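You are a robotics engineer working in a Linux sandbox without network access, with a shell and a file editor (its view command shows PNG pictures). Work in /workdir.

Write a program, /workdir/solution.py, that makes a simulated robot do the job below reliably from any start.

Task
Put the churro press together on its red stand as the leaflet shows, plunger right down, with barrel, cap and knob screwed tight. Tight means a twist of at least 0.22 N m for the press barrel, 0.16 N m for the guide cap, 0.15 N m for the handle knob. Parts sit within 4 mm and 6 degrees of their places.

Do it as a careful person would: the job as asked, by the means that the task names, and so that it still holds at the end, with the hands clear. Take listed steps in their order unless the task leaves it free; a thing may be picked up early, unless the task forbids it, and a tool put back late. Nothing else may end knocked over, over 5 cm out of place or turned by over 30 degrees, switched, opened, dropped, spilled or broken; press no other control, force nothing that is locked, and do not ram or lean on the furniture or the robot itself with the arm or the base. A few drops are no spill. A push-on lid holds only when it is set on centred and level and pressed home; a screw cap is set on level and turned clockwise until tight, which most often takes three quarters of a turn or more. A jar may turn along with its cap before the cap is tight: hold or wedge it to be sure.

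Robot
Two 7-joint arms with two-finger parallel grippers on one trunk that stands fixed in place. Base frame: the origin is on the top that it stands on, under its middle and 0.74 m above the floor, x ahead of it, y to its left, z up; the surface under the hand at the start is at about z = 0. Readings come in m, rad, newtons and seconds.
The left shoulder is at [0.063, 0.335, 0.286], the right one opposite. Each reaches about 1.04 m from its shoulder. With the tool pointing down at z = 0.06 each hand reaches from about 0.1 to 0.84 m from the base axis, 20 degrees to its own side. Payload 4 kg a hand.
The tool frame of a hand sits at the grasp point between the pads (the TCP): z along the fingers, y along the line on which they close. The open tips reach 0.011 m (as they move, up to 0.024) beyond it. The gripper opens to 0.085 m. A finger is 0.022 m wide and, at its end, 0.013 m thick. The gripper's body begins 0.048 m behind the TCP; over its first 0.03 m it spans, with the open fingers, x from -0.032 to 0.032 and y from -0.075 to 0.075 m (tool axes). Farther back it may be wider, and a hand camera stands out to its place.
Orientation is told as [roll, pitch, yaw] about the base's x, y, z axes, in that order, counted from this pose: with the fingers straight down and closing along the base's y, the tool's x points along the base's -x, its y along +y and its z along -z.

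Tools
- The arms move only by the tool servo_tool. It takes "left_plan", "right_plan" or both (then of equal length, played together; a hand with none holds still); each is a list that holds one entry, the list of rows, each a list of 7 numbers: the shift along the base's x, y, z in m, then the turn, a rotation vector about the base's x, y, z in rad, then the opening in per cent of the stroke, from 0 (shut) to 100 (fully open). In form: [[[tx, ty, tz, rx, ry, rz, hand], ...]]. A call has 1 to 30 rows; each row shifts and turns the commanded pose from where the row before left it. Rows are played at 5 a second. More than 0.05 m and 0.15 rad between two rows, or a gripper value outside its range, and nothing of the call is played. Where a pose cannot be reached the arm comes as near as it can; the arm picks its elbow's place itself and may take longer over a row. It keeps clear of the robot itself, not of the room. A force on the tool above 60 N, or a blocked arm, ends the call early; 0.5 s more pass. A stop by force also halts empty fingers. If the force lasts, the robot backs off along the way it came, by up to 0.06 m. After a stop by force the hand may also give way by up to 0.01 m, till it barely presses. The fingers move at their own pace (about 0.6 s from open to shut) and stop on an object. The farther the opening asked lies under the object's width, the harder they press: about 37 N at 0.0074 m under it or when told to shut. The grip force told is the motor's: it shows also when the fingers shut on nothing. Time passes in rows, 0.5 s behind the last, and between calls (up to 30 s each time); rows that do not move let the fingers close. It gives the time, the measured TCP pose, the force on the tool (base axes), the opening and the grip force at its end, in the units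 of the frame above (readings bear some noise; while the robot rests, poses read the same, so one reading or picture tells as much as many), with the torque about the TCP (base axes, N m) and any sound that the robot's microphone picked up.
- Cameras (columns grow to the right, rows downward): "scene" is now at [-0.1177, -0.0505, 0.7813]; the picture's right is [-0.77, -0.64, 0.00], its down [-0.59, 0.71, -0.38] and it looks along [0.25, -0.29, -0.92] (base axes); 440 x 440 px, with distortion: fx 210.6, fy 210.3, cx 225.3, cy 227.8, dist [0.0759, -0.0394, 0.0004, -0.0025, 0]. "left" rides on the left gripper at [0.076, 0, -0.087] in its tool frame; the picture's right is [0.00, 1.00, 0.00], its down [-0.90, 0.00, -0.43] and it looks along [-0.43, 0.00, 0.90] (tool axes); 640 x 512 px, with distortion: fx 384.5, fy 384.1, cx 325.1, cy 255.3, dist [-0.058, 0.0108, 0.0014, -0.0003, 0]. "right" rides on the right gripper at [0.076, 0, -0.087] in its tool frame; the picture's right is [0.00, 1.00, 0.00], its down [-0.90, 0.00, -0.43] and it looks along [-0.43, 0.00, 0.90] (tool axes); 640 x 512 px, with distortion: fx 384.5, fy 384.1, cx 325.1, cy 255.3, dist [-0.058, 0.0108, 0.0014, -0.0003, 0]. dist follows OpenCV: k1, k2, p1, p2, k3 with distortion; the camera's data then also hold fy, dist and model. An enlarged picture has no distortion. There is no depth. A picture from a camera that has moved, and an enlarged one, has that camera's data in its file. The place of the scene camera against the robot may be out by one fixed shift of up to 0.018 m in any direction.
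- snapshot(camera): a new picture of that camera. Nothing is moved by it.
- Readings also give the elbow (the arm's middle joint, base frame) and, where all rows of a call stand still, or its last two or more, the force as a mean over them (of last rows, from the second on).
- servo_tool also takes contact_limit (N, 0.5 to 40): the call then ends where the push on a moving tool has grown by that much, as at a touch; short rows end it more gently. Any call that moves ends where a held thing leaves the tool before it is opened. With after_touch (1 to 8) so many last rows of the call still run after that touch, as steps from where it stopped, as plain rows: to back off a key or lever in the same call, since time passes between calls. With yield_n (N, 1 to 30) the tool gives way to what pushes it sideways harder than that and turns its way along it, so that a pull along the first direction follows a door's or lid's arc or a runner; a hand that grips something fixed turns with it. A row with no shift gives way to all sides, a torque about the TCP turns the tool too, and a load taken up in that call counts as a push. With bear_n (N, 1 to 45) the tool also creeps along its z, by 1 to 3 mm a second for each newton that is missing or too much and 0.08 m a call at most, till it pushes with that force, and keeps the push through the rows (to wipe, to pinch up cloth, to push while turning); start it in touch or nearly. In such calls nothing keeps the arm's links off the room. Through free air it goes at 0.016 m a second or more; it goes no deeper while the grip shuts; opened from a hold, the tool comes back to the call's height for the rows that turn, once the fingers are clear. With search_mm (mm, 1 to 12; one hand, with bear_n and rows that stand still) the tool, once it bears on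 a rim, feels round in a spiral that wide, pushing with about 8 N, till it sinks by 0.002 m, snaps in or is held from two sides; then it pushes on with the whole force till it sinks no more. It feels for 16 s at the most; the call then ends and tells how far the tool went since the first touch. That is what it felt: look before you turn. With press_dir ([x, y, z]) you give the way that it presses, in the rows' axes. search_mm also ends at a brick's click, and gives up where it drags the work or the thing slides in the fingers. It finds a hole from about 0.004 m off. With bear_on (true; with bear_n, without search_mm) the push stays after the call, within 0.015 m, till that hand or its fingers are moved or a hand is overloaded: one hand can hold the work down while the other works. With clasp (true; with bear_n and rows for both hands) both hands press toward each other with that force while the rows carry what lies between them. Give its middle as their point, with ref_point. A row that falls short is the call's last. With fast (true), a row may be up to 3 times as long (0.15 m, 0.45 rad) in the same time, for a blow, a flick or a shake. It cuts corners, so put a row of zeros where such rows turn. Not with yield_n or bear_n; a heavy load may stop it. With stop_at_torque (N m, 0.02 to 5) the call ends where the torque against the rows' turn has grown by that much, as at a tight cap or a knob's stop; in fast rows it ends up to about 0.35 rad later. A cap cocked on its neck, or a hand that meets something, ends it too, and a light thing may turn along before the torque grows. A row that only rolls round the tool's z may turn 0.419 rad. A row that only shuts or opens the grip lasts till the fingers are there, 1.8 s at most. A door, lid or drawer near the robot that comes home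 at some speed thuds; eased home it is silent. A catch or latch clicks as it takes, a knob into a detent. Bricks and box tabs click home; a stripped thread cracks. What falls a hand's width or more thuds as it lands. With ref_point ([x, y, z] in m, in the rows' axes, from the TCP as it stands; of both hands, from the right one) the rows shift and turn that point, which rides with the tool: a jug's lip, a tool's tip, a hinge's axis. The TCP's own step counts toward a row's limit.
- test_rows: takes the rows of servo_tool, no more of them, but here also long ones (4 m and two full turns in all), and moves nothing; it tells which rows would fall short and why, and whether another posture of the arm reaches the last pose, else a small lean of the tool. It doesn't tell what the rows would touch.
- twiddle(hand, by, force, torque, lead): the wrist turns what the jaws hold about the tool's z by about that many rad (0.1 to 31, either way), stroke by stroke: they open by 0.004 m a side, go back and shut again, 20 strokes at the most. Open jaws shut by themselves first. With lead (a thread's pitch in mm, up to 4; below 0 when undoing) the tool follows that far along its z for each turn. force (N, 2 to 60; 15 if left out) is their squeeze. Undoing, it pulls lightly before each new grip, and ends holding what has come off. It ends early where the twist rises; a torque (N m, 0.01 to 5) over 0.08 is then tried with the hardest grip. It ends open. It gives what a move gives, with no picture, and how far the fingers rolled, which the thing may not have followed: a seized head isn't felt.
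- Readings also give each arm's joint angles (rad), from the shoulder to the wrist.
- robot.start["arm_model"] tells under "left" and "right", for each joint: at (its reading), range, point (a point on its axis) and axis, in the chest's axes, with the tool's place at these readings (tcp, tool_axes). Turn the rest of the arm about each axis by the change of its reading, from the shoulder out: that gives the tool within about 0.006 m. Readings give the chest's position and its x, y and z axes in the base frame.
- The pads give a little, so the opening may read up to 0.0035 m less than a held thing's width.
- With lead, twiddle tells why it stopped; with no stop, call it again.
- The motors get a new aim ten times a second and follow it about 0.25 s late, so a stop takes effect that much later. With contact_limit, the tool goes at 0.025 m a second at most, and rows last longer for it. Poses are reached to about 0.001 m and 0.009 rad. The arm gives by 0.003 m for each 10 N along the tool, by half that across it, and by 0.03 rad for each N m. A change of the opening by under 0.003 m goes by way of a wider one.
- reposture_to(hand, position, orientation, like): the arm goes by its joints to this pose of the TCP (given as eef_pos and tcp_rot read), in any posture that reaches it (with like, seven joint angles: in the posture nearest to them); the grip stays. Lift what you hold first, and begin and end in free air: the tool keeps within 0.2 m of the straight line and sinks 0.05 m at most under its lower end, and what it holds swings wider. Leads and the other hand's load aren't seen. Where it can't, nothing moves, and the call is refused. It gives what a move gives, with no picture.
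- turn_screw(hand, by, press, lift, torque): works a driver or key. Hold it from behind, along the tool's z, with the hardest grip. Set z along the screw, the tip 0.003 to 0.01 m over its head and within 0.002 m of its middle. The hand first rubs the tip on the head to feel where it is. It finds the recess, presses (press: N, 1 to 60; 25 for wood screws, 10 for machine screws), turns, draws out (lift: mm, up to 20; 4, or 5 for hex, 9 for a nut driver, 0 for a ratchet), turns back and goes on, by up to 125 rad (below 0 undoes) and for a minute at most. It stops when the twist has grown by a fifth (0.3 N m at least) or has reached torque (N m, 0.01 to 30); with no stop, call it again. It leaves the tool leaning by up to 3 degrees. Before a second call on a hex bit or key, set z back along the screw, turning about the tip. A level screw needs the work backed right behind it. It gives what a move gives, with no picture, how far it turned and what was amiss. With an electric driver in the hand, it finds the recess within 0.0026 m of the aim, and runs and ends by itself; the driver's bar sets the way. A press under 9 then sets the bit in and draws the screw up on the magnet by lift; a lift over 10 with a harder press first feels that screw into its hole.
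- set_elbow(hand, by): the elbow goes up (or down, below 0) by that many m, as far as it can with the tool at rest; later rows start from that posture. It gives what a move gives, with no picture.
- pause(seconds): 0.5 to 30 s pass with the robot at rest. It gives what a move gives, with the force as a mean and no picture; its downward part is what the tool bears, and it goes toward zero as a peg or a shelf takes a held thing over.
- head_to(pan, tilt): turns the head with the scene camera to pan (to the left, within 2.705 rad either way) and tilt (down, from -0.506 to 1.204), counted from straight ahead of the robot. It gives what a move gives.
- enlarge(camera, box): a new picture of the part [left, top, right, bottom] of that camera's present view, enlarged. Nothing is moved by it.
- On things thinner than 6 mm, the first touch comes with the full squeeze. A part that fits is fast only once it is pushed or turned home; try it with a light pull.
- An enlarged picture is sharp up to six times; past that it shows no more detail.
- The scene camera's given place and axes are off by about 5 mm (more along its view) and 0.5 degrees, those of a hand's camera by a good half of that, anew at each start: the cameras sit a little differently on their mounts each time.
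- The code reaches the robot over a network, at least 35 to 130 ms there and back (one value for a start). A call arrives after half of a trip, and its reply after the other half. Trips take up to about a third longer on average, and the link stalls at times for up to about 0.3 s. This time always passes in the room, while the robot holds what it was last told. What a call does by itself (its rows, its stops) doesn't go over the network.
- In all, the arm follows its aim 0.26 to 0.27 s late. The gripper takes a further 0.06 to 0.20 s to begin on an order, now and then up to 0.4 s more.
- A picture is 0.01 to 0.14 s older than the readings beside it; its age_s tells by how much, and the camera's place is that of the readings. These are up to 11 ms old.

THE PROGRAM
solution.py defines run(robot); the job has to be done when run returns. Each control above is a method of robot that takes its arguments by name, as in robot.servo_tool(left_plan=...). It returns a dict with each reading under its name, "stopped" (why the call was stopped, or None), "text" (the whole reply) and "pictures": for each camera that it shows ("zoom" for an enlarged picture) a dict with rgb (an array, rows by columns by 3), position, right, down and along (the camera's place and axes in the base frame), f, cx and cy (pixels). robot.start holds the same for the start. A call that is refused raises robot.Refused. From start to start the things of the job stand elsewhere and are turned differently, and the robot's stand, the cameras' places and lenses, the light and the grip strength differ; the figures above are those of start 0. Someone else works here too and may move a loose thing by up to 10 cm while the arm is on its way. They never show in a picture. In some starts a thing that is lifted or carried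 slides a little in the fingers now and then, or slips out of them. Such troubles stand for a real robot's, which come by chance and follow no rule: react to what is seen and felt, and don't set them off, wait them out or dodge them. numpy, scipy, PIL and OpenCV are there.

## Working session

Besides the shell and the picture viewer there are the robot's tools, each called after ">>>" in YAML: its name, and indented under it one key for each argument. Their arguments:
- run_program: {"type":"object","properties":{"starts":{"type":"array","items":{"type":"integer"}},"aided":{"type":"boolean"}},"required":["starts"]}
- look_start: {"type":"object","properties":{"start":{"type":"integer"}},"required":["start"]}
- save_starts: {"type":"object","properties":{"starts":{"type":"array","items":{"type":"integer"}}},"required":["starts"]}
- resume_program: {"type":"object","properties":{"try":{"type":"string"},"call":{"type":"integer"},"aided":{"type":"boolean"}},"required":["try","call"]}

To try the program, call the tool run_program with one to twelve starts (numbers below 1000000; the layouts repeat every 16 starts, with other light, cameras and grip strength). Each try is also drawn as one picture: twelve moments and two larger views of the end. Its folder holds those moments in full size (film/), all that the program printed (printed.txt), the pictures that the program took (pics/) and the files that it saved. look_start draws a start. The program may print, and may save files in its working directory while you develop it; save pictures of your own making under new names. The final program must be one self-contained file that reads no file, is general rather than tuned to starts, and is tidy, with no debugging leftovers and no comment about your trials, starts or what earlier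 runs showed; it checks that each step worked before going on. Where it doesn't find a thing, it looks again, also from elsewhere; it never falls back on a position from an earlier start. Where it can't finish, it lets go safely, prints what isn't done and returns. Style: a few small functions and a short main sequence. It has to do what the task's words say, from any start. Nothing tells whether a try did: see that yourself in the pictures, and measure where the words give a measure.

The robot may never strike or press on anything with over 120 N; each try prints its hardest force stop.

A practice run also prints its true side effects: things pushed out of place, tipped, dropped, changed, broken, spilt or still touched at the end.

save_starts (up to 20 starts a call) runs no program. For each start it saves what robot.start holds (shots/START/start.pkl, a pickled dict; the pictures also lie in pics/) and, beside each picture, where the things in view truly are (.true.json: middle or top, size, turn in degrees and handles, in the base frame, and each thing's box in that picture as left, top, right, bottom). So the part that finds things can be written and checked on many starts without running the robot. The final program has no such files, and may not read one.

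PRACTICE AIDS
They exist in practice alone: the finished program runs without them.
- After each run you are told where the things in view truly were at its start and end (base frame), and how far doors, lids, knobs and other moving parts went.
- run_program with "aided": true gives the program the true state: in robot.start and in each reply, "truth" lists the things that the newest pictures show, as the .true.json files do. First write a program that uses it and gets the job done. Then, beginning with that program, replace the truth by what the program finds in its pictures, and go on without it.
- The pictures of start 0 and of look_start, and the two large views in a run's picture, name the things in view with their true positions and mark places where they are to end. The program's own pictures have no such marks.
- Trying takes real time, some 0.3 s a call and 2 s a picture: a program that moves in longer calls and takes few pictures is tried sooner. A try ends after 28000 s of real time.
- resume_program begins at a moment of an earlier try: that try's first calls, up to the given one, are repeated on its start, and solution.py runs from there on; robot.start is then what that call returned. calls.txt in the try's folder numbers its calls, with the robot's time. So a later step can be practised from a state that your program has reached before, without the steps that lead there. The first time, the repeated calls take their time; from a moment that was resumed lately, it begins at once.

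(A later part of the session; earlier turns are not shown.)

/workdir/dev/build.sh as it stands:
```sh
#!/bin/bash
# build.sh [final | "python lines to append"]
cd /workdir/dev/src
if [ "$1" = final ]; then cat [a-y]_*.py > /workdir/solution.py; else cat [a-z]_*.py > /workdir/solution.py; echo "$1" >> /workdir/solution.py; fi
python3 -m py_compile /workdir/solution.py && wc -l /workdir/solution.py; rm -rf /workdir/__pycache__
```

```bash
cd /workdir; cat dev/src/c_arm.py dev/src/d_bench.py
```

```text
# ---------------------------------------------------------------- arms

STROKE = 0.085
BEHIND = 0.3  # the wrist and the elbow, however it swings, stay within this far behind the shoulder
FLIP = np.diag([-1.0, 1.0, -1.0])


def pointing(direction, lean=0.0):
    """Tool axes with the fingers down, the camera toward `direction` and the wrist leaning that way."""
    return spin(UP, direction) @ spin(Y, lean) @ np.diag([1.0, -1.0, -1.0])


class Arm:
    """One arm: its readings, its kinematics and its moves. Both arms share one dict of readings."""

    def __init__(self, robot, side, readings):
        self.robot, self.side, self.readings = robot, side, readings
        self.camera, self.opening = Camera(), STROKE
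        model, chain, joints = readings["arm_model"][side], np.eye(4), []
        chest = frame(readings["chest position"], np.array(readings["chest axes"]).T)
        for angle, point, axis in zip(model["at"], np.array(model["point"]), unit(np.array(model["axis"]))):
            joints.append((placed(chest @ chain, point), (chest @ chain)[:3, :3] @ axis))
            chain = chain @ turned(np.eye(4), spin(axis, -angle), point)
        self.upright = chest @ chain @ frame(model["tcp"], np.array(model["tool_axes"]).T)
        self.shoulder = np.append(joints[0][0][:2], joints[1][0][2])
        self.links = np.diff([joints[i][0][2] for i in (1, 3, 5)] + [self.upright[2, 3]])
        self.signs = np.sign([axis.sum() for _, axis in joints])
        self.limits = np.array(model["range"]).T

    @property
    def pose(self):
        axes = Rotation.from_euler("xyz", self.readings[f"{self.side}_tcp_rot"]).as_matrix() @ FLIP
        return frame(self.readings[f"{self.side}_eef_pos"], axes)

    @property
    def width(self):
        return self.readings[f"{self.side}_width"]

    def bearing(self, point):
        return heading(point - self.shoulder)

    def lookout(self, bearing, out, height):
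        return frame(self.shoulder * (1, 1, 0) + out * level(bearing) + height * UP, pointing(bearing))

    def posture(self, pose, margin=0.04):
        """The joint angles for this pose with the elbow on top, or None where it is out of reach."""
        upper, fore, hand = self.links
        wrist = pose[:3, 3] - hand * pose[:3, 2] - self.shoulder
        span = np.linalg.norm(wrist)
        if not upper - fore < span < upper + fore:
            return None
        elbow = np.arccos((span**2 - upper**2 - fore**2) / (2 * upper * fore))
        spread = np.arccos((upper**2 + span**2 - fore**2) / (2 * upper * span))
        if min(wrist[0], upper * np.cos(np.arccos(wrist[0] / span) + 0.85 * spread)) < -BEHIND:
            return None
        lift = np.arccos(wrist[2] / span) - spread
        rest = (spin(UP, heading(wrist)) @ spin(Y, lift + elbow)).T @ pose[:3, :3] @ self.upright[:3, :3].T
        roll, bend, twist = heading(rest[:, 2]), np.arccos(np.clip(rest[2, 2], -1, 1)), np.arctan2(rest[2, 1], -rest[2, 0])
        if abs(roll) > 2.1:
            roll, bend, twist = roll + np.pi, -bend, twist + np.pi
        angles = wrap(np.array([heading(wrist), lift, 0, elbow, roll, bend, twist]) * self.signs)
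        return angles if ((angles > self.limits[0] + margin) & (angles < self.limits[1] - margin)).all() else None

    def can_follow(self, poses):
        """Whether the arm reaches these poses one after the other, without turning a joint over."""
        postures = [self.posture(pose) for pose in poses]
        return all(angles is not None for angles in postures) and (np.abs(np.diff(postures, axis=0)) < 1).all()

    def path(self, start, goal, shares):
        """Poses on the way from start to goal, swinging round the arm's own base."""
        ends = []
        for pose in (start, goal):
            out, bearing = pose[:3, 3] - self.shoulder, self.bearing(pose[:3, 3])
            ends.append((np.array([bearing, np.hypot(*out[:2]), out[2]]), spin(UP, -bearing) @ pose[:3, :3]))
        (a, axes), (b, last_axes) = ends
        turn, poses = turn_between(axes, last_axes), []
        for share in shares:
            bearing, out, rise = a + (b - a) * share
            place = self.shoulder + out * level(bearing) + rise * UP
            poses.append(frame(place, spin(UP, bearing) @ spin(turn, share) @ axes))
        return poses

    def call(self, tool, **arguments):
        reply = getattr(self.robot, tool)(**arguments)
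        self.readings.update(reply)
        return reply

    def play(self, steps, **options):
        """Plays steps of shift and turn; returns why they were stopped, or None."""
        rows = [[*map(float, step), float(100 * self.opening / STROKE)] for step in steps]
        for first in range(0, len(rows), 30):
            stopped = self.call("servo_tool", **{f"{self.side}_plan": [rows[first : first + 30]]}, **options)["stopped"]
            if stopped:
                return stopped
        return None

    def steps_to(self, goal, shares):
        poses = self.path(self.pose, goal, shares)
        return np.array([np.r_[b[:3, 3] - a[:3, 3], turn_between(a, b)] for a, b in zip(poses, poses[1:])])

    def move(self, goal, pace=(0.045, 0.14), **options):
        """A smooth move through free air; `pace` is the longest shift and turn of a row."""
        for _ in range(3):
            steps = np.linalg.norm(self.steps_to(goal, np.linspace(0, 1, 21)).reshape(-1, 2, 3), axis=-1)
            count = int(np.ceil((steps.max(0) / pace).max() * 20 * np.pi / 2 + 1e-6))
            steps = self.steps_to(goal, (1 - np.cos(np.linspace(0, np.pi, count + 1))) / 2)
            stopped = self.play(steps, **options)
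            if stopped:
                raise Failed(f"a move was stopped: {stopped}")
            if np.linalg.norm(goal[:3, 3] - self.pose[:3, 3]) < 0.004 and np.linalg.norm(turn_between(self.pose, goal)) < 0.03:
                return
        raise Failed(f"the {self.side} hand does not reach {goal[:3, 3].round(3)}")

    def centre(self, goal, point=np.zeros(3)):
        """Small shifts till a point that rides with the tool is where the goal puts it."""
        for _ in range(4):
            error = placed(goal, point) - placed(self.pose, point)
            if np.linalg.norm(error * (1, 1, 0.3)) < 0.35 * MM:
                return
            self.play([np.r_[0.65 * error, 0, 0, 0]])

    def feel(self, shift, force, step=1.5 * MM):
        """A slow straight move that ends at a touch; returns whether it touched."""
        count = int(np.ceil(np.linalg.norm(shift) / step + 1e-6))
        return bool(self.play([np.r_[shift / count, 0, 0, 0]] * count, contact_limit=force))

    def grip(self, opening):
        self.opening = min(opening, STROKE)
        self.play(np.zeros((3, 6)))

    def load(self):
        """The upward force on the tool at rest."""
        return self.call("pause", seconds=1.0)[f"{self.side}_ft_force"][2]

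    def swing(self, goal):
        """Goes to a pose high in free air by the joints, which also sets the elbow back on top."""
        angles = self.posture(goal)
        if angles is None:
            raise Failed(f"the {self.side} hand does not reach {goal[:3, 3].round(3)}")
        turn = Rotation.from_matrix(goal[:3, :3] @ FLIP).as_euler("xyz")
        pose = {"position": goal[:3, 3].tolist(), "orientation": turn.tolist(), "like": angles.tolist()}
        try:
            stopped = self.call("reposture_to", hand=self.side, **pose)["stopped"]
        except self.robot.Refused:
            return self.move(goal)
        if stopped:
            raise Failed(f"a move was stopped: {stopped}")

    def look(self, fixed=()):
        self.play(np.zeros((1, 6)))
        picture = self.call("snapshot", camera=self.side)["pictures"][self.side]
        return View(picture, self.pose, self.width, self.camera, fixed)

# ---------------------------------------------------------------- the bench

HIGH = 0.40  # the hand is over everything at this height
ROOM = 0.02  # the gap that the hand keeps on its way
SURE = 0.27  # the least score at which a thing counts as seen
WIDEST = np.radians(100)  # the arm looks round this far to either side
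END_FOR_END = frame(0.115 * UP, FLIP)  # the barrel looks the same either way up
LOOSE = ("nozzle", "barrel", "plunger", "cap", "handle", "knob", "rest")


def raised(pose, share=1.0):
    return shifted(pose, share * max(HIGH - pose[2, 3], 0) * UP)


def clearance(tool, width, points, held=None):
    """The least gap, up to 0.05 m, from the hand and its load to the points; one to the table counts fourfold."""
    bodies = [(hand_shape(width), tool)] + ([(SHAPES[held[0]], tool @ held[1])] if held else [])
    gaps = [0.05]
    for shape, pose in bodies:
        corners = placed(pose, np.vstack([solid.corners for solid in shape]))
        near = points[((points > corners.min(0) - 0.05) & (points < corners.max(0) + 0.05)).all(1)]
        gaps += [4 * corners[:, 2].min(), distance(shape, pose, near).min(initial=1)]
    return min(gaps)


class Bench:
    """The two arms and what is known of the table: the loose things, the press so far and other clutter."""

    def __init__(self, robot):
        readings = dict(robot.start)
        arms = [Arm(robot, side, readings) for side in ("left", "right")]
        self.hand, self.helper = arms if readings["pictures"]["scene"]["along"][1] > 0 else arms[::-1]
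        self.loose, self.press, self.clutter, self.spots = {}, {}, np.zeros((0, 3)), []
        self.held = None  # the part's name and its pose in the tool's frame
        self.last_rest = np.eye(4)  # the pose in which the part in work was last picked up or put down
        self.blocked = []  # the grasps on the way to which the hand touched something
        self.way_back = []  # the poses by which the other hand leaves the press

    @property
    def stand(self):
        return self.press["stand"]

    def on_axis(self, height):
        return self.stand[:3, 3] + height * UP

    def look(self):
        return self.hand.look([(SHAPES[name], pose) for name, pose in self.press.items()])

    def things(self):
        bases = [("arm base", frame(arm.shoulder * (1, 1, 0))) for arm in (self.hand, self.helper)]
        return [*self.loose.items(), *self.press.items(), *bases]

    def points(self, *without):
        return np.vstack([placed(pose, SKINS[name]) for name, pose in self.things() if name not in without])

    def route(self, goal):
        """The lowest way up, across and down that the arm can follow and that keeps clear of everything."""
        hand, points = self.hand, np.vstack([self.points(), self.clutter])

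        def room(poses):
            if not hand.can_follow(poses):
                return -1
            return min(clearance(pose, max(hand.width, hand.opening), points, self.held) for pose in poses)

        ups, downs = ([shifted(p, z * UP) for z in np.arange(0, max(HIGH - p[2, 3], 0.01), 0.03)] for p in (hand.pose, goal))
        rooms = [[room([pose]) for pose in column] for column in (ups, downs)]
        enough, best, way = min(ROOM, *map(max, rooms)) - 0.003, -0.005, None
        for i, j in sorted(itertools.product(range(len(ups)), range(len(downs))), key=sum):
            if best < enough and best + 0.002 < min(rooms[0][i], rooms[1][j]):
                gap = room(hand.path(ups[i], downs[j], np.linspace(0, 1, 19)))
                if gap > best:
                    best, way = gap, [ups[i]] * (i > 0) + [downs[j]] * (j > 0) + [goal]
        return way

    def follow(self, way):
        for pose in way:
            self.hand.move(pose, (0.025, 0.1) if self.held else (0.045, 0.14))

    def hoist(self, goal):
        """Goes straight up, across by the joints, and straight down to the goal."""
        self.follow([raised(self.hand.pose)])
        self.hand.swing(raised(goal))
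        self.follow([goal])

    def travel(self, goal):
        way = self.route(goal)
        if way:
            self.follow(way)
        else:
            self.hoist(goal)

    def overlook(self, bearing, out):
        """Brings the open hand high over the table, with the elbow on top."""
        goal, self.hand.opening = self.hand.lookout(np.clip(bearing, -WIDEST, WIDEST), out, HIGH), STROKE
        if self.press:
            self.travel(goal)
        self.hand.swing(goal)


# ---------------------------------------------------------------- looking


def sweep(bench, out):
    """Pictures of the table all round the working arm; the farther out, the less they go toward the other arm."""
    hand, views = bench.hand, []
    bearings = np.radians(np.linspace(110, 150 * (out - 0.36) - 70, 6)) * np.sign(hand.shoulder[1])
    bench.overlook(bearings[0], out)
    for bearing in bearings:
        hand.move(hand.lookout(bearing, out, HIGH))
        views.append(bench.look())
    return views


def close_views(bench, place):
    """Pictures of a place from three sides, from as near as the hand safely gets."""
    hand, points, views = bench.hand, np.vstack([bench.points(), bench.clutter]), []
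    for turn in (1.2, 0, -1.2):
        direction = hand.bearing(place) + turn
        for height, back in itertools.product(np.arange(0.2, HIGH + 0.01, 0.05), (0.06, 0.12)):
            pose = frame(place * (1, 1, 0) + back * level(direction) + height * UP, pointing(direction))
            usable = height > place[2] + 0.1 and abs(hand.bearing(pose[:3, 3])) < WIDEST and hand.can_follow([pose])
            if usable and clearance(pose, STROKE, points) > 2 * ROOM:
                bench.travel(pose)
                views.append(bench.look())
                break
    return views


def measure_stand(bench, views):
    """Finds the stand, then measures it and the camera's mount together in close pictures."""
    hand, mount_slack = bench.hand, [3 * MM] * 3 + [0.006] * 3
    plate, sure = find("stand", views, hand.shoulder + 0.1 * X, 0.5)
    if sure < SURE / 2:
        return False
    tries = []
    for quarter in range(4):
        pose = turned(plate, spin(UP, quarter * np.pi / 2), placed(plate, SHAPES["stand"][0].middle))
        hand.camera.mount = np.eye(4)
        pose, support = fit("stand", pose, views, reaches=(12, 5, 4, 3, 2), mount_slack=mount_slack)
        tries.append((best_views(support), pose, hand.camera.mount))
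    _, pose, hand.camera.mount = max(tries, key=lambda item: item[0])
    bearing = hand.bearing(pose[:3, 3])
    hand.move(frame(pose[:3, 3] + HIGH * UP, pointing(bearing + 1.4)))
    for turn in (1.4, 0, -1.4):
        hand.move(frame(pose[:3, 3] + 0.23 * UP, pointing(bearing + turn)))
        views.append(hand.look())
    hand.move(frame(pose[:3, 3] + HIGH * UP, pointing(bearing)))
    pose, support = fit("stand", pose, views, reaches=(16, 5, 4, 3, 2, 2, 1.5), mount_slack=mount_slack)
    if support[-3:].min() > 0.4:
        bench.press["stand"] = pose
    return bool(bench.press)


def survey(bench):
    """Parks the other arm, then finds the stand, the loose things and the clutter round them."""
    for out, swap in ((0.36, False), (0.46, False), (0.36, True)):
        if swap:
            bench.hand, bench.helper = bench.helper, bench.hand
        bench.helper.swing(bench.helper.lookout(0, 0.36, HIGH))
        views = sweep(bench, out)
        if measure_stand(bench, views):
            break
    else:
        raise Failed("the stand was not found")
    for name in LOOSE:
        pose, sure = find(name, views[:-3], bench.stand[:3, 3], 0.4)
        if sure > SURE:
            bench.loose[name] = resting(name, [pose], views[:-3])[0]
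    known = [(SHAPES[name], pose) for name, pose in bench.things()]
    bench.clutter, bench.spots = (mapped(views, known, bench.stand[:3, 3]) for mapped in (clutter, level_spots))


def update(bench, views):
    """Follows the standing things in new pictures; returns the names of those that were seen."""
    seen = set()
    for name, pose in bench.loose.items():
        if max(view.shows(placed(pose, SKINS[name])).mean() for view in views) < 0.5:
            continue
        found, sure = judged(name, pose, views)
        if sure < SURE:
            found, sure = find(name, views, pose[:3, 3], 0.14)
        if sure > SURE:
            bench.loose[name] = found
            seen.add(name)
    return seen


def search(bench, part):
    """Looks all round for a part that may lie anyhow or be lodged on the press, and measures it from close by."""
    name, attitudes = part.name, standing(part.name) + fallen(part.name)
    lodged = [shifted(pose, z * UP) for pose in standing(name) for z in np.arange(part.rest, part.entry + 0.004, 0.007)]

    def guesses(views, centre, radius):
        on_table = candidates(name, attitudes, views, coloured_tiles(name, views, centre, radius), 8)
        return on_table + candidates(name, lodged, views, [bench.on_axis(0)], 3)

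    bench.loose.pop(name, None)
    for out in (0.36, 0.46, 0.56):
        views = sweep(bench, out)
        update(bench, views)
        rough, sure = best_of(name, guesses(views, bench.on_axis(0), 0.5), views)
        if sure > SURE / 2:
            middle = placed(rough, SKINS[name]).mean(0)
            views = close_views(bench, middle) or views
            pose, sure = resting(name, [rough, *guesses(views, middle, 0.04)], views)
            if sure > 1.2 * SURE:
                ends = [pose, pose @ END_FOR_END] if name == "barrel" else [pose]
                bench.loose[name] = min(ends, key=lambda end: np.linalg.norm(end[:3, 3] - bench.last_rest[:3, 3] * (1, 1, 0)))
                return
    raise Failed(f"the {name} is nowhere to be seen")


def seen_again(bench, name):
    """Looks for a thing from over its last place."""
    hand, place = bench.hand, bench.loose[name][:3, 3]
    bench.overlook(hand.bearing(place), np.clip(np.linalg.norm((place - hand.shoulder)[:2]) + 0.08, 0.28, 0.46))
    return name in update(bench, [bench.look()])
```

```bash
cd /workdir; cat dev/src/e_job.py; cat dev/src/z_dev.py; cat dev/notes.sh
```

```text
# ---------------------------------------------------------------- picking up


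@dataclass
class Part:
    """A part's sizes in m; its heights on the press are those of its foot over the table."""

    name: str
    width: float  # between the fingers
    grip: float  # the fingertips stay this far over its foot
    entry: float  # below this height it may touch the press
    rest: float  # it is let go at this height
    home: float  # it belongs at this height
    twist: float = 0.0  # it is tightened with this many N m
    pitch: float = 0.0


NOZZLE = Part("nozzle", 0.0454, 0.037, 0.096, 0.0595, 0.057)
BARREL = Part("barrel", 0.054, 0.080, 0.106, 0.095, 0.090, 0.35, 0.002)
PLUNGER = Part("plunger", 0.012, 0.109, 0.205, 0.106, 0.106)
CAP = Part("cap", 0.038, 0.0145, 0.271, 0.202, 0.197, 0.26, 0.002)
HANDLE = Part("handle", 0.022, 0.003, 0.271, 0.244, 0.244)
KNOB = Part("knob", 0.0296, 0.010, 0.271, 0.269, 0.263, 0.24, 0.001)
PLAY = 0.018  # the open fingers are this much wider than the part
HOVER = 0.07 * UP
LEANS = np.radians([0, 8, 16, 22, 28, 34, 40, 46])


def grasp_pose(part, foot, direction, lean=0.0):
    """The tool's pose that has an upright part's axis between the pads, and the tips as low as they may go."""
    axes, aside = pointing(direction, lean), 9 * MM * np.sin(lean) * np.cos(lean)
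    height = part.grip + 6 * MM * np.cos(lean) + (11 * MM - abs(aside)) * abs(np.sin(lean))
    return frame(foot + height * UP - axes @ (aside, 0, reach_of_tips(part.width) - 6 * MM), axes)


def over_press(bench, hold, height, direction):
    """The tool's pose that has the held part upright on the press's axis, with the camera toward `direction`."""
    tool = inverse(hold)
    return frame(bench.on_axis(height), spin(UP, direction - heading(tool[:3, 1]) - np.pi / 2)) @ tool


def setting_direction(bench, part, hold, gap):
    """The side from which the arm can lower the held part on the press with this gap round the hand, or None."""
    hand, points = bench.hand, bench.points(part.name)
    heights = np.linspace(part.rest, max(part.rest + HOVER[2], part.entry + 0.025), 3)
    for turn in sorted(np.arange(-2.4, 2.5, 0.4), key=lambda turn: abs(turn - 0.8 * (part is HANDLE))):
        direction = hand.bearing(bench.on_axis(0)) + turn
        poses = [over_press(bench, hold, height, direction) for height in heights]
        if hand.can_follow(poses) and min(clearance(pose, part.width + PLAY, points) for pose in poses) > gap:
            return direction
    return None


def clear_above(part, tool, points):
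    """Whether the open hand keeps off the points on its way straight down to this pose."""
    rises = np.arange(0, HIGH - tool[2, 3], 0.025)
    return all(clearance(shifted(tool, rise * UP), part.width + PLAY, points) > MM + min(rise / 10, 0.005) for rise in rises)


def grasps(hand, part, pose):
    """All the ways to grip a standing part that the arm reaches, each with a cost for its awkwardness."""
    front = heading(pose[:3, :3].T @ level(hand.bearing(pose[:3, 3])))
    directions = (0, np.pi) if part is HANDLE else front + np.radians(np.arange(0, 360, 15))
    for direction, lean in itertools.product(directions, LEANS):
        grasp = pose @ grasp_pose(part, np.zeros(3), direction, lean)
        angles = hand.posture(grasp)
        if angles is not None and abs(angles[6]) < 2.4 and hand.can_follow([shifted(grasp, HOVER)]):
            yield 0.008 * (lean + lean**2) + 0.002 * angles[6] ** 2, grasp


def choose_grasp(bench, part):
    """The grasp with the most room round it, of those in which the arm can also set the part on the press, or None."""
    pose, points, press = bench.loose[part.name], bench.points(part.name), bench.points("arm base", *bench.loose)
    best, choice = -1, None
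    for cost, grasp in sorted(grasps(bench.hand, part, pose), key=lambda option: option[0]):
        if tilt(pose) > 0.3 or best > 0.021 - cost:
            break
        poses = [shifted(grasp, share * HOVER) for share in (0, 0.5, 1)]
        room, soft = (min(clearance(p, part.width + PLAY, near) for p in poses) for near in (points, bench.clutter))
        merit = min(room, 0.015) + 0.4 * np.clip(soft, -0.01, 0.015) - cost
        if room > MM and merit > best and differs(grasp, bench.blocked) and clear_above(part, grasp, press):
            if setting_direction(bench, part, inverse(grasp) @ pose, MM) is not None:
                best, choice = merit, grasp
    return choice


def check_grip(bench, part):
    if abs(bench.hand.width - part.width + 0.001) > 0.004:
        raise Failed(f"the fingers are {bench.hand.width / MM:.0f} mm apart, so the {part.name} is not held properly")


def measure_hold(bench, part):
    """Measures how the part sits in the fingers now."""
    check_grip(bench, part)
    view = bench.look()
    axes, pose = view.tool[:3, :3], view.tool @ bench.held[1]
    swing = np.cross(axes.T, pose[:3, 3] - view.tool[:3, 3]).T
    slack = np.block([[axes, swing], [np.zeros((3, 3)), axes]]) * (0.002, 0.0005, 0.002, 0.01, 0.05, 0.01)
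    fits = [fit(part.name, pose, [view], slack, (5, 4, 3, 2, 2))]
    for angle in (0,) if fits[0][1][0] > 0.55 else (0, -0.13, 0.13, -0.28, 0.28, -0.5, 0.5):
        swung = turned(pose, spin(axes[:, 1], angle), view.tool[:3, 3])
        fits.append(fit(part.name, swung, [view], slack, (36, 12, 6, 5, 4, 3, 2, 2)))
    pose, support = max(fits, key=lambda item: item[1][0])
    if support[0] > SURE:
        bench.held = part.name, inverse(view.tool) @ pose


def grab(bench, part, grasp):
    """Checks from just above that the part is still there, then goes down and shuts the fingers on it."""
    hand, name = bench.hand, part.name
    pose, sure = judged(name, bench.loose[name], [bench.look()])
    if sure < (SURE if tilt(pose) < 0.3 else SURE / 2):
        raise Failed(f"the {name} is no longer where it was seen")
    grasp, bench.last_rest = pose @ inverse(bench.loose[name]) @ grasp, pose
    hand.move(shifted(grasp, HOVER * 0.9))
    if hand.feel(grasp[:3, 3] - hand.pose[:3, 3], 4, 5 * MM):
        bench.blocked.append(grasp)
        raise Failed(f"the hand touched something on its way down to the {name}")
    hand.centre(grasp)
    hand.grip(0)
    check_grip(bench, part)
    hold = inverse(hand.pose) @ pose
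    bench.held = name, shifted(hold, -Y * placed(hold, part.grip * UP)[1])
    del bench.loose[name]


def pick(bench, part, grasp):
    hand = bench.hand
    hand.opening = part.width + PLAY
    bench.travel(shifted(grasp, HOVER))
    grab(bench, part, grasp)
    measure_hold(bench, part)
    hand.move(shifted(hand.pose, HOVER), (0.02, 0.1))


def let_go(bench, part):
    """Opens the fingers and lifts the hand clear."""
    hand = bench.hand
    hand.grip(hand.opening or max(hand.width, part.width) + PLAY)
    bench.held = None
    hand.move(shifted(hand.pose, np.clip(HIGH - hand.pose[2, 3], 0, HOVER[2]) * UP), (0.02, 0.1))


def put_down(bench, part, pose):
    """Lowers the held part by touch into this pose on the table and lets go."""
    hand, goal = bench.hand, pose @ inverse(bench.held[1])
    bench.travel(shifted(goal, HOVER / 2))
    hand.feel(goal[:3, 3] - hand.pose[:3, 3] - 0.006 * UP, 4, 2 * MM)
    bench.last_rest = pose
    let_go(bench, part)


@contextlib.contextmanager
def recovering(bench, part):
    """Reports trouble and frees the hand for a new attempt: a part still held goes back to where it last rested."""
    try:
        yield
    except Failed as trouble:
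        print(f"{part.name}: {trouble}")
        free_hand(bench, part)


def free_hand(bench, part):
    bench.hand.load()
    if bench.hand.width < 0.003:
        bench.held = None
    elif bench.held:
        put_down(bench, part, bench.last_rest)
    else:
        let_go(bench, part)


# ---------------------------------------------------------------- standing a fallen part up

# For a fallen part: its width where it is held, the points (mm) at which it is held, and the tilts in which it may be let go.
TURNING = {
    "nozzle": (0.0528, [(0, 0, 34), (0, 0, 30)], (0, 63, 75, 104)),
    "barrel": (0.054, [(0, 0, 90), (0, 0, 25)], (0, 90)),
    "plunger": (0.012, [(0, 0, 85), (0, 0, 70)], (0, 97)),
    "cap": (0.0628, [(0, 0, 10), (0, 0, 14)], (0, 20, 40, 55, 65, 90)),
    "handle": (0.022, [(0, 0, 12), (40, 0, 12), (-40, 0, 12)], (0,)),
    "knob": (0.0296, [(0, 0, 19), (0, 0, 15)], (0, 67, 80, 90)),
}
SLANTS = np.radians(np.arange(-65, 66, 5))
DEPTHS = np.arange(16, 5, -2) * MM  # how far the fingertips may reach past the point that is held


def turning_grasps(part, pose, tipped):
    """Grasps on the part, each with the tool's slant at which the part is then tipped that much; gentlest first."""
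    found, lying, turn = [], 0.3 < tilt(pose) < np.pi - 0.3, tilt(pose) - tipped
    along = heading(pose[:3, 2 if lying else 0])
    asides = np.radians(np.arange(0, 360, 180 if lying and turn else 30))
    for aside, slant, swing in itertools.product(asides, SLANTS, {turn, -turn}):
        axes, end = pointing(along + aside, slant), slant + swing
        if abs(end) < 1.25 and abs(tilt(pointing(0, end) @ axes.T @ pose[:3, :3]) - tipped) < 0.1:
            cost = max(abs(slant), abs(end)) + (lying or part.name == "handle") * 2 * abs(np.sin(aside))
            for point in placed(pose, MM * np.array(TURNING[part.name][1])):
                deepest = (frame(point - (reach_of_tips(part.width) - depth) * axes[:, 2], axes) for depth in DEPTHS)
                found += [(cost, grasp, end) for grasp in itertools.islice(filter(lambda tool: off_table(part, tool), deepest), 1)]
    return [option[1:] for option in sorted(found, key=lambda option: option[0])]


def off_table(part, tool):
    return clearance(tool, part.width, np.zeros((0, 3))) > 0.004


def free_from_above(bench, part, tool, points):
    reached = bench.hand.can_follow([raised(tool, share) for share in (0, 0.2, 0.5, 1)])
    return reached and differs(tool, bench.blocked) and clear_above(part, tool, points)


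def free_place(bench, part, attitude, hold):
    """A free spot for the part in this attitude, where the hand can let go of it and, if it lies, take it again."""
    hand, points = bench.hand, np.vstack([bench.points(part.name), bench.clutter])
    onward = turning_grasps(part, attitude, 0)[:6] if tilt(attitude) > 0.3 else []
    room = np.array([np.linalg.norm((points - spot)[:, :2], axis=1).min() for spot in bench.spots])
    merit = np.minimum(room, 0.09) - 0.3 * np.abs(np.linalg.norm((bench.spots - hand.shoulder)[:, :2], axis=1) - 0.36)
    spots = [bench.spots[i] for i in np.argsort(-merit) if room[i] > 0.05 and abs(hand.bearing(bench.spots[i])) < WIDEST]
    for spot, turn in itertools.product(spots, np.radians([90, -90, 60, -60, 120, -120, 30, -30, 150, -150, 0, 180])):
        move = frame(spot, spin(UP, hand.bearing(spot) + turn))
        goal = move @ attitude
        if free_from_above(bench, part, goal @ inverse(hold), points) and distance(SHAPES[part.name], goal, points).min() > ROOM:
            if not onward or any(free_from_above(bench, part, move @ grasp, points) for grasp, _ in onward):
                return goal
    return None


def plan_turn(bench, part):
    """A grasp on the part, and the most upright pose on a free spot into which that grasp can bring it."""
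    pose, tilts = bench.loose[part.name], np.radians(TURNING[part.name][2])
    for points, tipped in itertools.product((np.vstack([bench.points(), bench.clutter]), bench.points()), (*tilts, tilt(pose))):
        for grasp, end in turning_grasps(part, pose, tipped):
            hold = inverse(grasp) @ pose
            attitude = laid(part.name, pointing(0, end) @ hold[:3, :3])
            if off_table(part, attitude @ inverse(hold)) and free_from_above(bench, part, grasp, points):
                goal = free_place(bench, part, attitude, hold)
                if goal is not None:
                    return grasp, goal
    raise Failed(f"there is no room to grip the {part.name}")


def stand_up(bench, part):
    """Brings a part that cannot go on the press as it lies to a free spot, as upright as one grasp allows."""
    width, points, _ = TURNING[part.name]
    part = replace(part, width=width, grip=points[0][2] * MM)
    grasp, goal = plan_turn(bench, part)
    bench.hand.opening = part.width + PLAY
    bench.hoist(shifted(grasp, HOVER))
    grab(bench, part, grasp)
    bench.hoist(shifted(goal @ inverse(bench.held[1]), HOVER))
    put_down(bench, part, goal)


# ---------------------------------------------------------------- setting on


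def foot_height(bench):
    return (bench.hand.pose @ bench.held[1])[2, 3]


def lower(bench, part):
    """Lowers the held part till it touches; returns whether it is down in its place."""
    bench.hand.feel((part.rest - 0.003 - foot_height(bench)) * UP, 4)
    check_grip(bench, part)
    if foot_height(bench) > part.rest + 2.5 * MM:
        measure_hold(bench, part)
    return foot_height(bench) < part.rest + 2.5 * MM


def feel_for_hole(bench):
    bench.hand.play(np.zeros((3, 6)), bear_n=6, search_mm=4, press_dir=[0, 0, -1])
    bench.hand.play([np.r_[1.5 * MM * UP, 0, 0, 0]])


def turn_pushing(bench, turns):
    """Turns the held part about its axis under a light push, so that it sinks where the square or thread lines up."""
    hand = bench.hand
    pivot = (hand.pose @ bench.held[1])[:3, 3] - hand.pose[:3, 3]
    hand.play([np.r_[0, 0, 0, turn * UP] for turn in turns], bear_n=4, press_dir=[0, 0, -1], ref_point=pivot.tolist())
    hand.play([np.r_[1.5 * MM * UP, 0, 0, 0]])


def caught(bench, free_load):
    """Starts the knob on its thread; if it has taken, a small lift brings the plunger and the handle along."""
    turn_pushing(bench, [0.08] * 5 + [-0.08] * 5)
    bench.hand.play([np.r_[1.5 * MM * UP, 0, 0, 0]] * 2)
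    heavier = bench.hand.load() < free_load - 0.7
    return lower(bench, KNOB) and heavier


def set_on(bench, part):
    """Carries the held part over the press and lowers it into its place by touch."""
    hand = bench.hand
    for _ in range(3):
        directions = (setting_direction(bench, part, bench.held[1], gap) for gap in (MM, -1.5 * MM))
        direction = next((direction for direction in directions if direction is not None), None)
        if direction is None:
            raise Failed(f"the {part.name} sits too crooked in the fingers")
        bench.travel(over_press(bench, bench.held[1], part.entry + 0.025, direction))
        measure_hold(bench, part)
        goal = over_press(bench, bench.held[1], part.entry + 0.005, direction)
        hand.move(goal, (0.01, 0.05))
        hand.centre(goal, bench.held[1][:3, 3])
        free_load = hand.load()
        for attempt in range(4):
            if lower(bench, part) and (part is not KNOB or caught(bench, free_load)):
                return
            if part is HANDLE and attempt % 2 == 0 and foot_height(bench) < part.entry - 0.005:
                turn_pushing(bench, [0.055 if attempt else -0.055] * 30)
            elif attempt < 3:
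                feel_for_hole(bench)
        short = foot_height(bench) - part.rest
        hand.move(shifted(hand.pose, (part.entry + 0.025 - foot_height(bench)) * UP), (0.01, 0.05))
    raise Failed(f"the {part.name} does not go into its place; it stops {short / MM:.0f} mm over it")


def clear_of_post(bench):
    """Turns the seated handle away from where the other hand is going to block it."""
    hand, bearing = bench.hand, bench.hand.bearing(bench.on_axis(0))
    wanted = bearing + wrap(heading(bench.stand[:3, 0]) - 0.6 - bearing, np.pi)
    turn = wrap(wanted - heading(hand.pose[:3, 0]))
    hand.play([np.r_[MM * UP, 0, 0, 0]])
    hand.move(turned(hand.pose, spin(UP, turn), bench.on_axis(0)), (0.01, 0.08))
    lower(bench, HANDLE)


def seen_in_place(bench, part, height, direction=0.0):
    """Looks at the press from above, then from the sides; returns whether the part sits level on it at this height."""
    hand, name = bench.hand, part.name
    pose, slack = frame(bench.on_axis(height), spin(UP, direction)), np.diag([0.0005, 0.0005, 0.003, 0.02, 0.02, 0.1])
    hand.opening = STROKE
    for turn in (0, -1.2, 1.2):
        bench.press[name] = pose
        bench.travel(shifted(grasp_pose(part, pose[:3, 3], hand.bearing(pose[:3, 3]) + turn), HOVER))
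        del bench.press[name]
        found, support = fit(name, pose, [bench.look()], slack, (8, 6, 4, 3, 2, 2))
        level_and_down = np.linalg.norm((found - pose)[:3, 3]) < 0.003 and tilt(found) < np.radians(4)
        if level_and_down and support[0] > (0.2 if part is PLUNGER else 0.4):
            bench.press[name] = found
            return True
    return False


def put_in(bench, part):
    """Picks a part up and sets it on the press, starting afresh where it has moved, slips or will not go in."""
    name, direction = part.name, 0.0
    for attempt in range(8):
        with recovering(bench, part):
            if attempt > 1 or name not in bench.loose or not seen_again(bench, name):
                search(bench, part)
            grasp = choose_grasp(bench, part)
            if grasp is None:
                stand_up(bench, part)
                continue
            pick(bench, part, grasp)
            set_on(bench, part)
            if part is HANDLE:
                clear_of_post(bench)
            direction = heading((bench.hand.pose @ bench.held[1])[:3, 0])
            let_go(bench, part)
        if name not in bench.loose and seen_in_place(bench, part, part.rest if part.twist else part.home, direction):
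            return
    raise Failed(f"the {name} could not be put in")


# ---------------------------------------------------------------- screwing


def screw(bench, part):
    """Turns a part down stroke by stroke; returns True when it is tight and False where it only spins."""
    hand, bearing, rolled = bench.hand, bench.hand.bearing(bench.on_axis(0)), 0.0
    needed = 2 * np.pi * (part.rest - part.home) / part.pitch
    hand.opening = part.width + 0.012
    hand.move(shifted(grasp_pose(part, bench.on_axis(part.rest), bearing + 1.3), HOVER))
    while rolled < needed + 16:
        height = max(part.rest - part.pitch * rolled / (2 * np.pi), part.home)
        grasp = grasp_pose(part, bench.on_axis(height), bearing + 1.3)
        hand.move(grasp, (0.02, 0.35), fast=True)
        hand.centre(grasp)
        reply = hand.call("twiddle", hand=hand.side, by=2.6, force=22, torque=part.twist, lead=part.pitch / MM)
        rolled += reply["fingers rolled"]
        if reply["stopped"]:
            break
    let_go(bench, part)
    if reply["stopped"] and ("torque asked" not in reply["stopped"] or rolled < 0.6 * needed):
        raise Failed(f"the {part.name} jammed after {rolled:.0f} rad: {reply['stopped']}")
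    return bool(reply["stopped"])


def block_handle(bench):
    """Sets the other hand's shut fingers in the way of the handle, where the leaflet has it end."""
    helper = bench.helper
    end = bench.stand[:3, 1] * np.sign(bench.stand[:3, 1] @ (helper.shoulder - bench.on_axis(0)))
    ahead = np.cross(end, UP)
    along = unit(-0.82 * end - 0.57 * ahead - 0.17 * UP)
    across = unit(np.cross(along, UP))
    tip = bench.on_axis(HANDLE.home + 0.01) + 0.0445 * end + 0.021 * ahead
    post = frame(tip - reach_of_tips(0) * along, np.c_[np.cross(across, along), across, along])
    helper.grip(0)
    helper.swing(shifted(post, -0.22 * along))
    bench.way_back = [shifted(post, -0.22 * along)]
    helper.move(shifted(post, -0.04 * along))
    if helper.feel(post[:3, 3] - helper.pose[:3, 3], 5, 4 * MM):
        raise Failed("the other hand met something on its way to the handle")
    helper.centre(post)


def withdraw_helper(bench):
    while bench.way_back:
        bench.helper.move(bench.way_back.pop())


def tighten(bench, part):
    if part is KNOB:
        block_handle(bench)
    tight = screw(bench, part)
    withdraw_helper(bench)
    if tight and not seen_in_place(bench, part, part.home):
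        raise Failed(f"the {part.name} is not seen screwed down")
    return tight


# ---------------------------------------------------------------- the job


def install(bench, part):
    """Puts a part in and tightens it. One that only spins is set on afresh, the barrel the other way up."""
    for _ in range(3):
        put_in(bench, part)
        if not part.twist or tighten(bench, part):
            return
        bench.loose[part.name] = bench.press.pop(part.name)
        if part is BARREL:
            bench.loose[part.name] = frame(bench.on_axis(part.home)) @ END_FOR_END
            with recovering(bench, part):
                stand_up(bench, part)
    raise Failed(f"the {part.name} spins without coming tight")


def run(robot):
    bench, to_do = Bench(robot), [NOZZLE, BARREL, PLUNGER, CAP, HANDLE, KNOB]
    try:
        survey(bench)
        while to_do:
            install(bench, to_do[0])
            to_do.pop(0)
        if not seen_in_place(bench, HANDLE, HANDLE.home, heading(bench.stand[:3, 1])):
            print("not done: the handle is not seen right down and across the stand")
    except (Failed, robot.Refused) as trouble:
        print(f"not done: {', '.join(part.name for part in to_do)} ({trouble})")
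        for step in (withdraw_helper, lambda bench: to_do and free_hand(bench, to_do[0])):
            with contextlib.suppress(Failed, robot.Refused):
                step(bench)


# ---- development only
import pickle as _pk, time as _tm, traceback as _tb
_LOG, _NOTES = [], []
_NAMES={'star nozzle':'nozzle','press barrel':'barrel','plunger':'plunger','guide cap':'cap','cross handle':'handle','handle knob':'knob','nozzle rest':'rest'}
class _Rec:
    def __init__(s, robot): s.r=robot; s.start=robot.start; s.Refused=robot.Refused; s.last=robot.start
    def __getattr__(s, name):
        def f(**k):
            if name=='servo_tool' and _DROP and _B[0].held and _DROP.get(_B[0].held[0],-1)>=0 and 'right_plan' in k and 'bear_n' not in k:
                rows=k['right_plan'][0]; n=_B[0].held[0]
                for i,row in enumerate(rows):
                    _DROP[n]-=np.linalg.norm(row[:3])
                    if _DROP[n]<0:
                        w=min(100,(_B[0].hand.width+0.006)/0.085*100)
                        k['right_plan']=[rows[:max(i-1,0)]+[x[:6]+[w] for x in rows[max(i-1,0):i+2]]+[[0]*6+[w]]*2]; k.pop('contact_limit',0)
                        s.r.servo_tool(**k); r=dict(s.r.servo_tool(right_plan=[[[0,0,0,0,0,0,0]]*4])); r['stopped']='forced drop'
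                        _LOG.append((name,k,r)); s.last=r; _note('DROP',n,r['right_eef_pos'],r['right_width']); return r
            try: r=getattr(s.r,name)(**k)
            except s.r.Refused as e: _note('REFUSED',name,str(e)[:200]); raise
            _LOG.append((name,k,dict(r))); s.last=r
            extra=[l[:170] for l in r['text'].split('\n') if not l.startswith(('left_','right_','chest','head','time_s','right joints','left joints','truth','stops so','fingers rolled','strokes','stopped:')) and name!='snapshot']
            if extra or name=='pause' or name=='twiddle' or 'contact_limit' in k or 'bear_n' in k:
                h='left' if 'left_plan' in k else 'right'
                _note('   .',name,{a:b for a,b in k.items() if a in('contact_limit','bear_n','search_mm')},r.get('fingers rolled',''),np.round(np.array(r[h+'_eef_pos'])*1e3,1),'F',r[h+'_ft_force'],'w',r[h+'_width'],r['stopped'] if name=='twiddle' else '',[e.replace('the force on the tool changed by as much as was asked','TOUCH').split('; the commanded')[0] for e in extra])
            return r
        return f
def _note(*a):
    _NOTES.append(f"{len(_LOG):4d} {_R[0].last.get('time_s',0):6.1f} "+' '.join(str(x) for x in a))
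def _truth(name):
    for n,k,r in _LOG[::-1]:
        if n=='snapshot':
            for t in r.get('truth',[]):
                if _NAMES.get(t['name'])==name: return {a:b for a,b in t.items() if a in('centre','foot_top_z','yaw','tilt','tipped','lean','leans')}
            return None
def _p(pose): return f"{np.round(pose[:3,3]*1e3,1)} ax {np.round(np.degrees(pose[:2,2]),1)} yaw {np.degrees(heading(pose[:3,0])):.0f}"
def _wrap(name, after):
    f=globals()[name]
    def g(*a,**k):
        r=f(*a,**k); after(r,*a,**k); return r
    globals()[name]=g
_R=[None]; _B=[None]; _FITS=[]
def _fitlog(r,name,pose,views,*a,**k): _FITS.append(r[1].round(2)[-3:].tolist())
_wrap('fit',_fitlog)
_wrap('survey',lambda r,b:(_note('stand',_p(b.stand),'mount',np.round(b.hand.camera.mount[:3,3]*1e3,1),'found',list(b.loose),'cpu',round(_tm.process_time())),_LOG.append(('mount',{},{'mount':b.hand.camera.mount,'stand':b.stand}))))
_wrap('search',lambda r,b,p:_note('search',p.name,_p(b.loose[p.name]),'tilt',round(np.degrees(tilt(b.loose[p.name]))),'mid',np.round(placed(b.loose[p.name],(SKINS[p.name].min(0)+SKINS[p.name].max(0))/2)*1e3),_truth(p.name)))
_wrap('best_of',lambda r,name,*a:_note('find',name,round(r[1],2),(_p(r[0]),round(np.degrees(tilt(r[0])))) if r[0] is not None else None))
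_wrap('choose_grasp',lambda r,b,p:_note('no direct grasp',p.name) if r is None else _note('== grasp',p.name,_p(b.loose[p.name]),'slant',round(np.degrees(np.arccos(min(1,-r[2,2])))),'lean',round(np.degrees(np.arcsin(np.clip(-r[:3,0]@b.loose[p.name][:3,2],-1,1)))),'turn',round(np.degrees(wrap(heading(r[:3,0])-b.hand.bearing(b.loose[p.name][:3,3])))),'room',round(1e3*clearance(r,p.width+PLAY,b.points(p.name))),round(1e3*clearance(r,p.width+PLAY,b.clutter))))
_wrap('plan_turn',lambda r,b,p:_note('== turn',p.name,'from tilt',round(np.degrees(tilt(b.loose[p.name]))),'slant',round(180-np.degrees(tilt(r[0]))),'to',_p(r[1]),'tilt',round(np.degrees(tilt(r[1]))),'end slant',round(180-np.degrees(tilt(r[1]@inverse(b.loose[p.name])@r[0]))),'cpu',round(_tm.process_time())))
_wrap('grab',lambda r,b,p,g:_note('grabbed',p.name,b.hand.width))
_mh=measure_hold
def measure_hold(b,p):
    before=b.held[1]; _mh(b,p); d=b.held[1]
    _LOG.append(('hold',{},{'name':p.name,'before':before,'after':d,'press':dict(b.press)}))
    g=(p.grip+0.008)*UP
    _note('hold',p.name,'moved',np.round((placed(d,g)-placed(before,g))*1e3,1),np.round(np.degrees(turn_between(before,d)),1),'sup',_FITS[-2:],'w',b.hand.width,_p(b.hand.pose@d),_truth(p.name))
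_wrap('lower',lambda r,b,p:_note('lower',p.name,r,_p(b.hand.pose@b.held[1]),'off',np.round(((b.hand.pose@b.held[1])[:2,3]-b.stand[:2,3])*1e3,1)))
_wrap('seen_in_place',lambda r,b,p,*a:(_note('placed',p.name,r,_FITS[-1],_p(b.press[p.name]) if r else '',_truth(p.name)),_LOG.append(('placed',{},{'name':p.name,'press':dict(b.press)}))))
_sc=screw
def screw(b,p):
    n=len(_LOG)
    try: return _sc(b,p)
    finally: _note('screwed',p.name,round(sum(r.get('fingers rolled',0) for _,_,r in _LOG[n:]),1))
_wrap('caught',lambda r,b,f:_note('caught',r,f))
_jd=judged
def judged(name,pose,views,*a):
    r=_jd(name,pose,views,*a)
    if name=='barrel' and tilt(r[0])>1 and r[1]>0.25:
        for v in views:
            q=placed(r[0],SKINS[name]); q=q[v.shows(q)]
            if len(q)>100: _note('tint',np.median(sample(v.tint,v.project(q)[None])[0],axis=0).round(2))
    if len(views)==1 and views[0].tool[2,3]<0.39 and r[1]>0.15: _note('close',name,round(r[1],2),_FITS[-1],'moved',np.round((r[0]-pose)[:2,3]*1e3,1),_p(r[0]),_truth(name))
    return r
_DROP={}; DROPS=(); WRONG_END=False
_se=search
def search(b,p):
    global WRONG_END
    _se(b,p)
    if WRONG_END and p is BARREL and abs(tilt(b.loose['barrel'])-1.57)<0.3: WRONG_END=False; b.loose['barrel']=b.loose['barrel']@END_FOR_END; _note('flipped on purpose')
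_sv=survey
def survey(b):
    _B[0]=b; _sv(b); rng=np.random.default_rng(int(abs(b.hand.camera.mount[:3,3]).sum()*1e7))
    for p in (NOZZLE,BARREL,PLUNGER,CAP,HANDLE,KNOB):
        if p.name in DROPS and p.name in b.loose: _DROP[p.name]=0.063+rng.uniform(0.05,0.2)-0.063
_tg=tighten
def tighten(b,p):
    return True if DROPS and p is KNOB else _tg(b,p)
_run=run
def run(robot):
    global print
    _R[0]=_Rec(robot); import builtins
    def print(*a): _note('PRINT',*a); builtins.print(*[str(x)[:70] for x in a]) if 'forced' not in a[0] else 0
    np.set_printoptions(suppress=True)
    try: _run(_R[0])
    except Exception: print(_tb.format_exc()[-150:]); _note(_tb.format_exc())
    _note('min elbow x',min(r['right_elbow'][0] for _,_,r in _LOG if 'right_elbow' in r))
    _note('end cpu',round(_tm.process_time()))
    open('notes.txt','w').write('\n'.join(_NOTES)+'\n'); _pk.dump(_LOG,open('log.pkl','wb'))
#!/bin/bash
# notes.sh RUNGLOB [grep pattern]
for d in /workdir/runs/$1*; do echo "##### $(basename $d)"; grep -E "${2:-.}" $d/notes.txt | grep -vE "${3:-NOTHING}" | cut -c1-${4:-230}; done
```

```bash
cd /workdir; sed -i 's/rough, sure = best_of(name, guesses(views, bench.on_axis(0), 0.5), views)/rough, sure = resting(name, guesses(views, bench.on_axis(0), 0.5), views)/' dev/src/d_bench.py; grep -n "rough, sure" dev/src/d_bench.py; dev/build.sh; python3 -m pyflakes solution.py 2>&1 | head; awk 'length>125 {print FILENAME": "FNR": "length}' dev/src/[a-e]*.py; df -h /workdir | tail -1; du -sh runs
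```

```text
202:        rough, sure = resting(name, guesses(views, bench.on_axis(0), 0.5), views)
1504 /workdir/solution.py
python3.13: No module named pyflakes
dev/src/a_geom.py: 205: 130
dev/src/c_arm.py: 111: 127
dev/src/d_bench.py: 209: 126
dev/src/e_job.py: 176: 126
dev/src/e_job.py: 200: 131
dev/src/e_job.py: 223: 129
dev/src/e_job.py: 232: 128
/dev/vda        252G  4.7G   77G   6% /
3.2G	runs
```

```bash
cd /workdir; awk 'length>120 {print FILENAME": "FNR": "$0}' dev/src/[a-e]*.py
```

```text
dev/src/a_geom.py: 101:         self.corners = np.array([r * level(a) + z * UP for z, r in zip(self.z, self.r) for a in np.arange(8) * np.pi / 4])
dev/src/a_geom.py: 205:     "rest": [Block((-34, -34, 0), (34, 34, 34), 0.5, polygon(4, 48, (0, 0, 34))), Turned([(0, 18), (34, 18)], [(34, 18)], False)],
dev/src/b_vision.py: 41:         self.lens = np.array([[picture["f"], 0, picture["cx"]], [0, picture.get("fy", picture["f"]), picture["cy"]], UP])
dev/src/c_arm.py: 59:         roll, bend, twist = heading(rest[:, 2]), np.arccos(np.clip(rest[2, 2], -1, 1)), np.arctan2(rest[2, 1], -rest[2, 0])
dev/src/c_arm.py: 111:             if np.linalg.norm(goal[:3, 3] - self.pose[:3, 3]) < 0.004 and np.linalg.norm(turn_between(self.pose, goal)) < 0.03:
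dev/src/d_bench.py: 66:         ups, downs = ([shifted(p, z * UP) for z in np.arange(0, max(HIGH - p[2, 3], 0.01), 0.03)] for p in (hand.pose, goal))
dev/src/d_bench.py: 209:                 bench.loose[name] = min(ends, key=lambda end: np.linalg.norm(end[:3, 3] - bench.last_rest[:3, 3] * (1, 1, 0)))
dev/src/e_job.py: 58:     return all(clearance(shifted(tool, rise * UP), part.width + PLAY, points) > MM + min(rise / 10, 0.005) for rise in rises)
dev/src/e_job.py: 176: # For a fallen part: its width where it is held, the points (mm) at which it is held, and the tilts in which it may be let go.
dev/src/e_job.py: 200:                 found += [(cost, grasp, end) for grasp in itertools.islice(filter(lambda tool: off_table(part, tool), deepest), 1)]
dev/src/e_job.py: 219:     spots = [bench.spots[i] for i in np.argsort(-merit) if room[i] > 0.05 and abs(hand.bearing(bench.spots[i])) < WIDEST]
dev/src/e_job.py: 223:         if free_from_above(bench, part, goal @ inverse(hold), points) and distance(SHAPES[part.name], goal, points).min() > ROOM:
dev/src/e_job.py: 232:     for points, tipped in itertools.product((np.vstack([bench.points(), bench.clutter]), bench.points()), (*tilts, tilt(pose))):
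```

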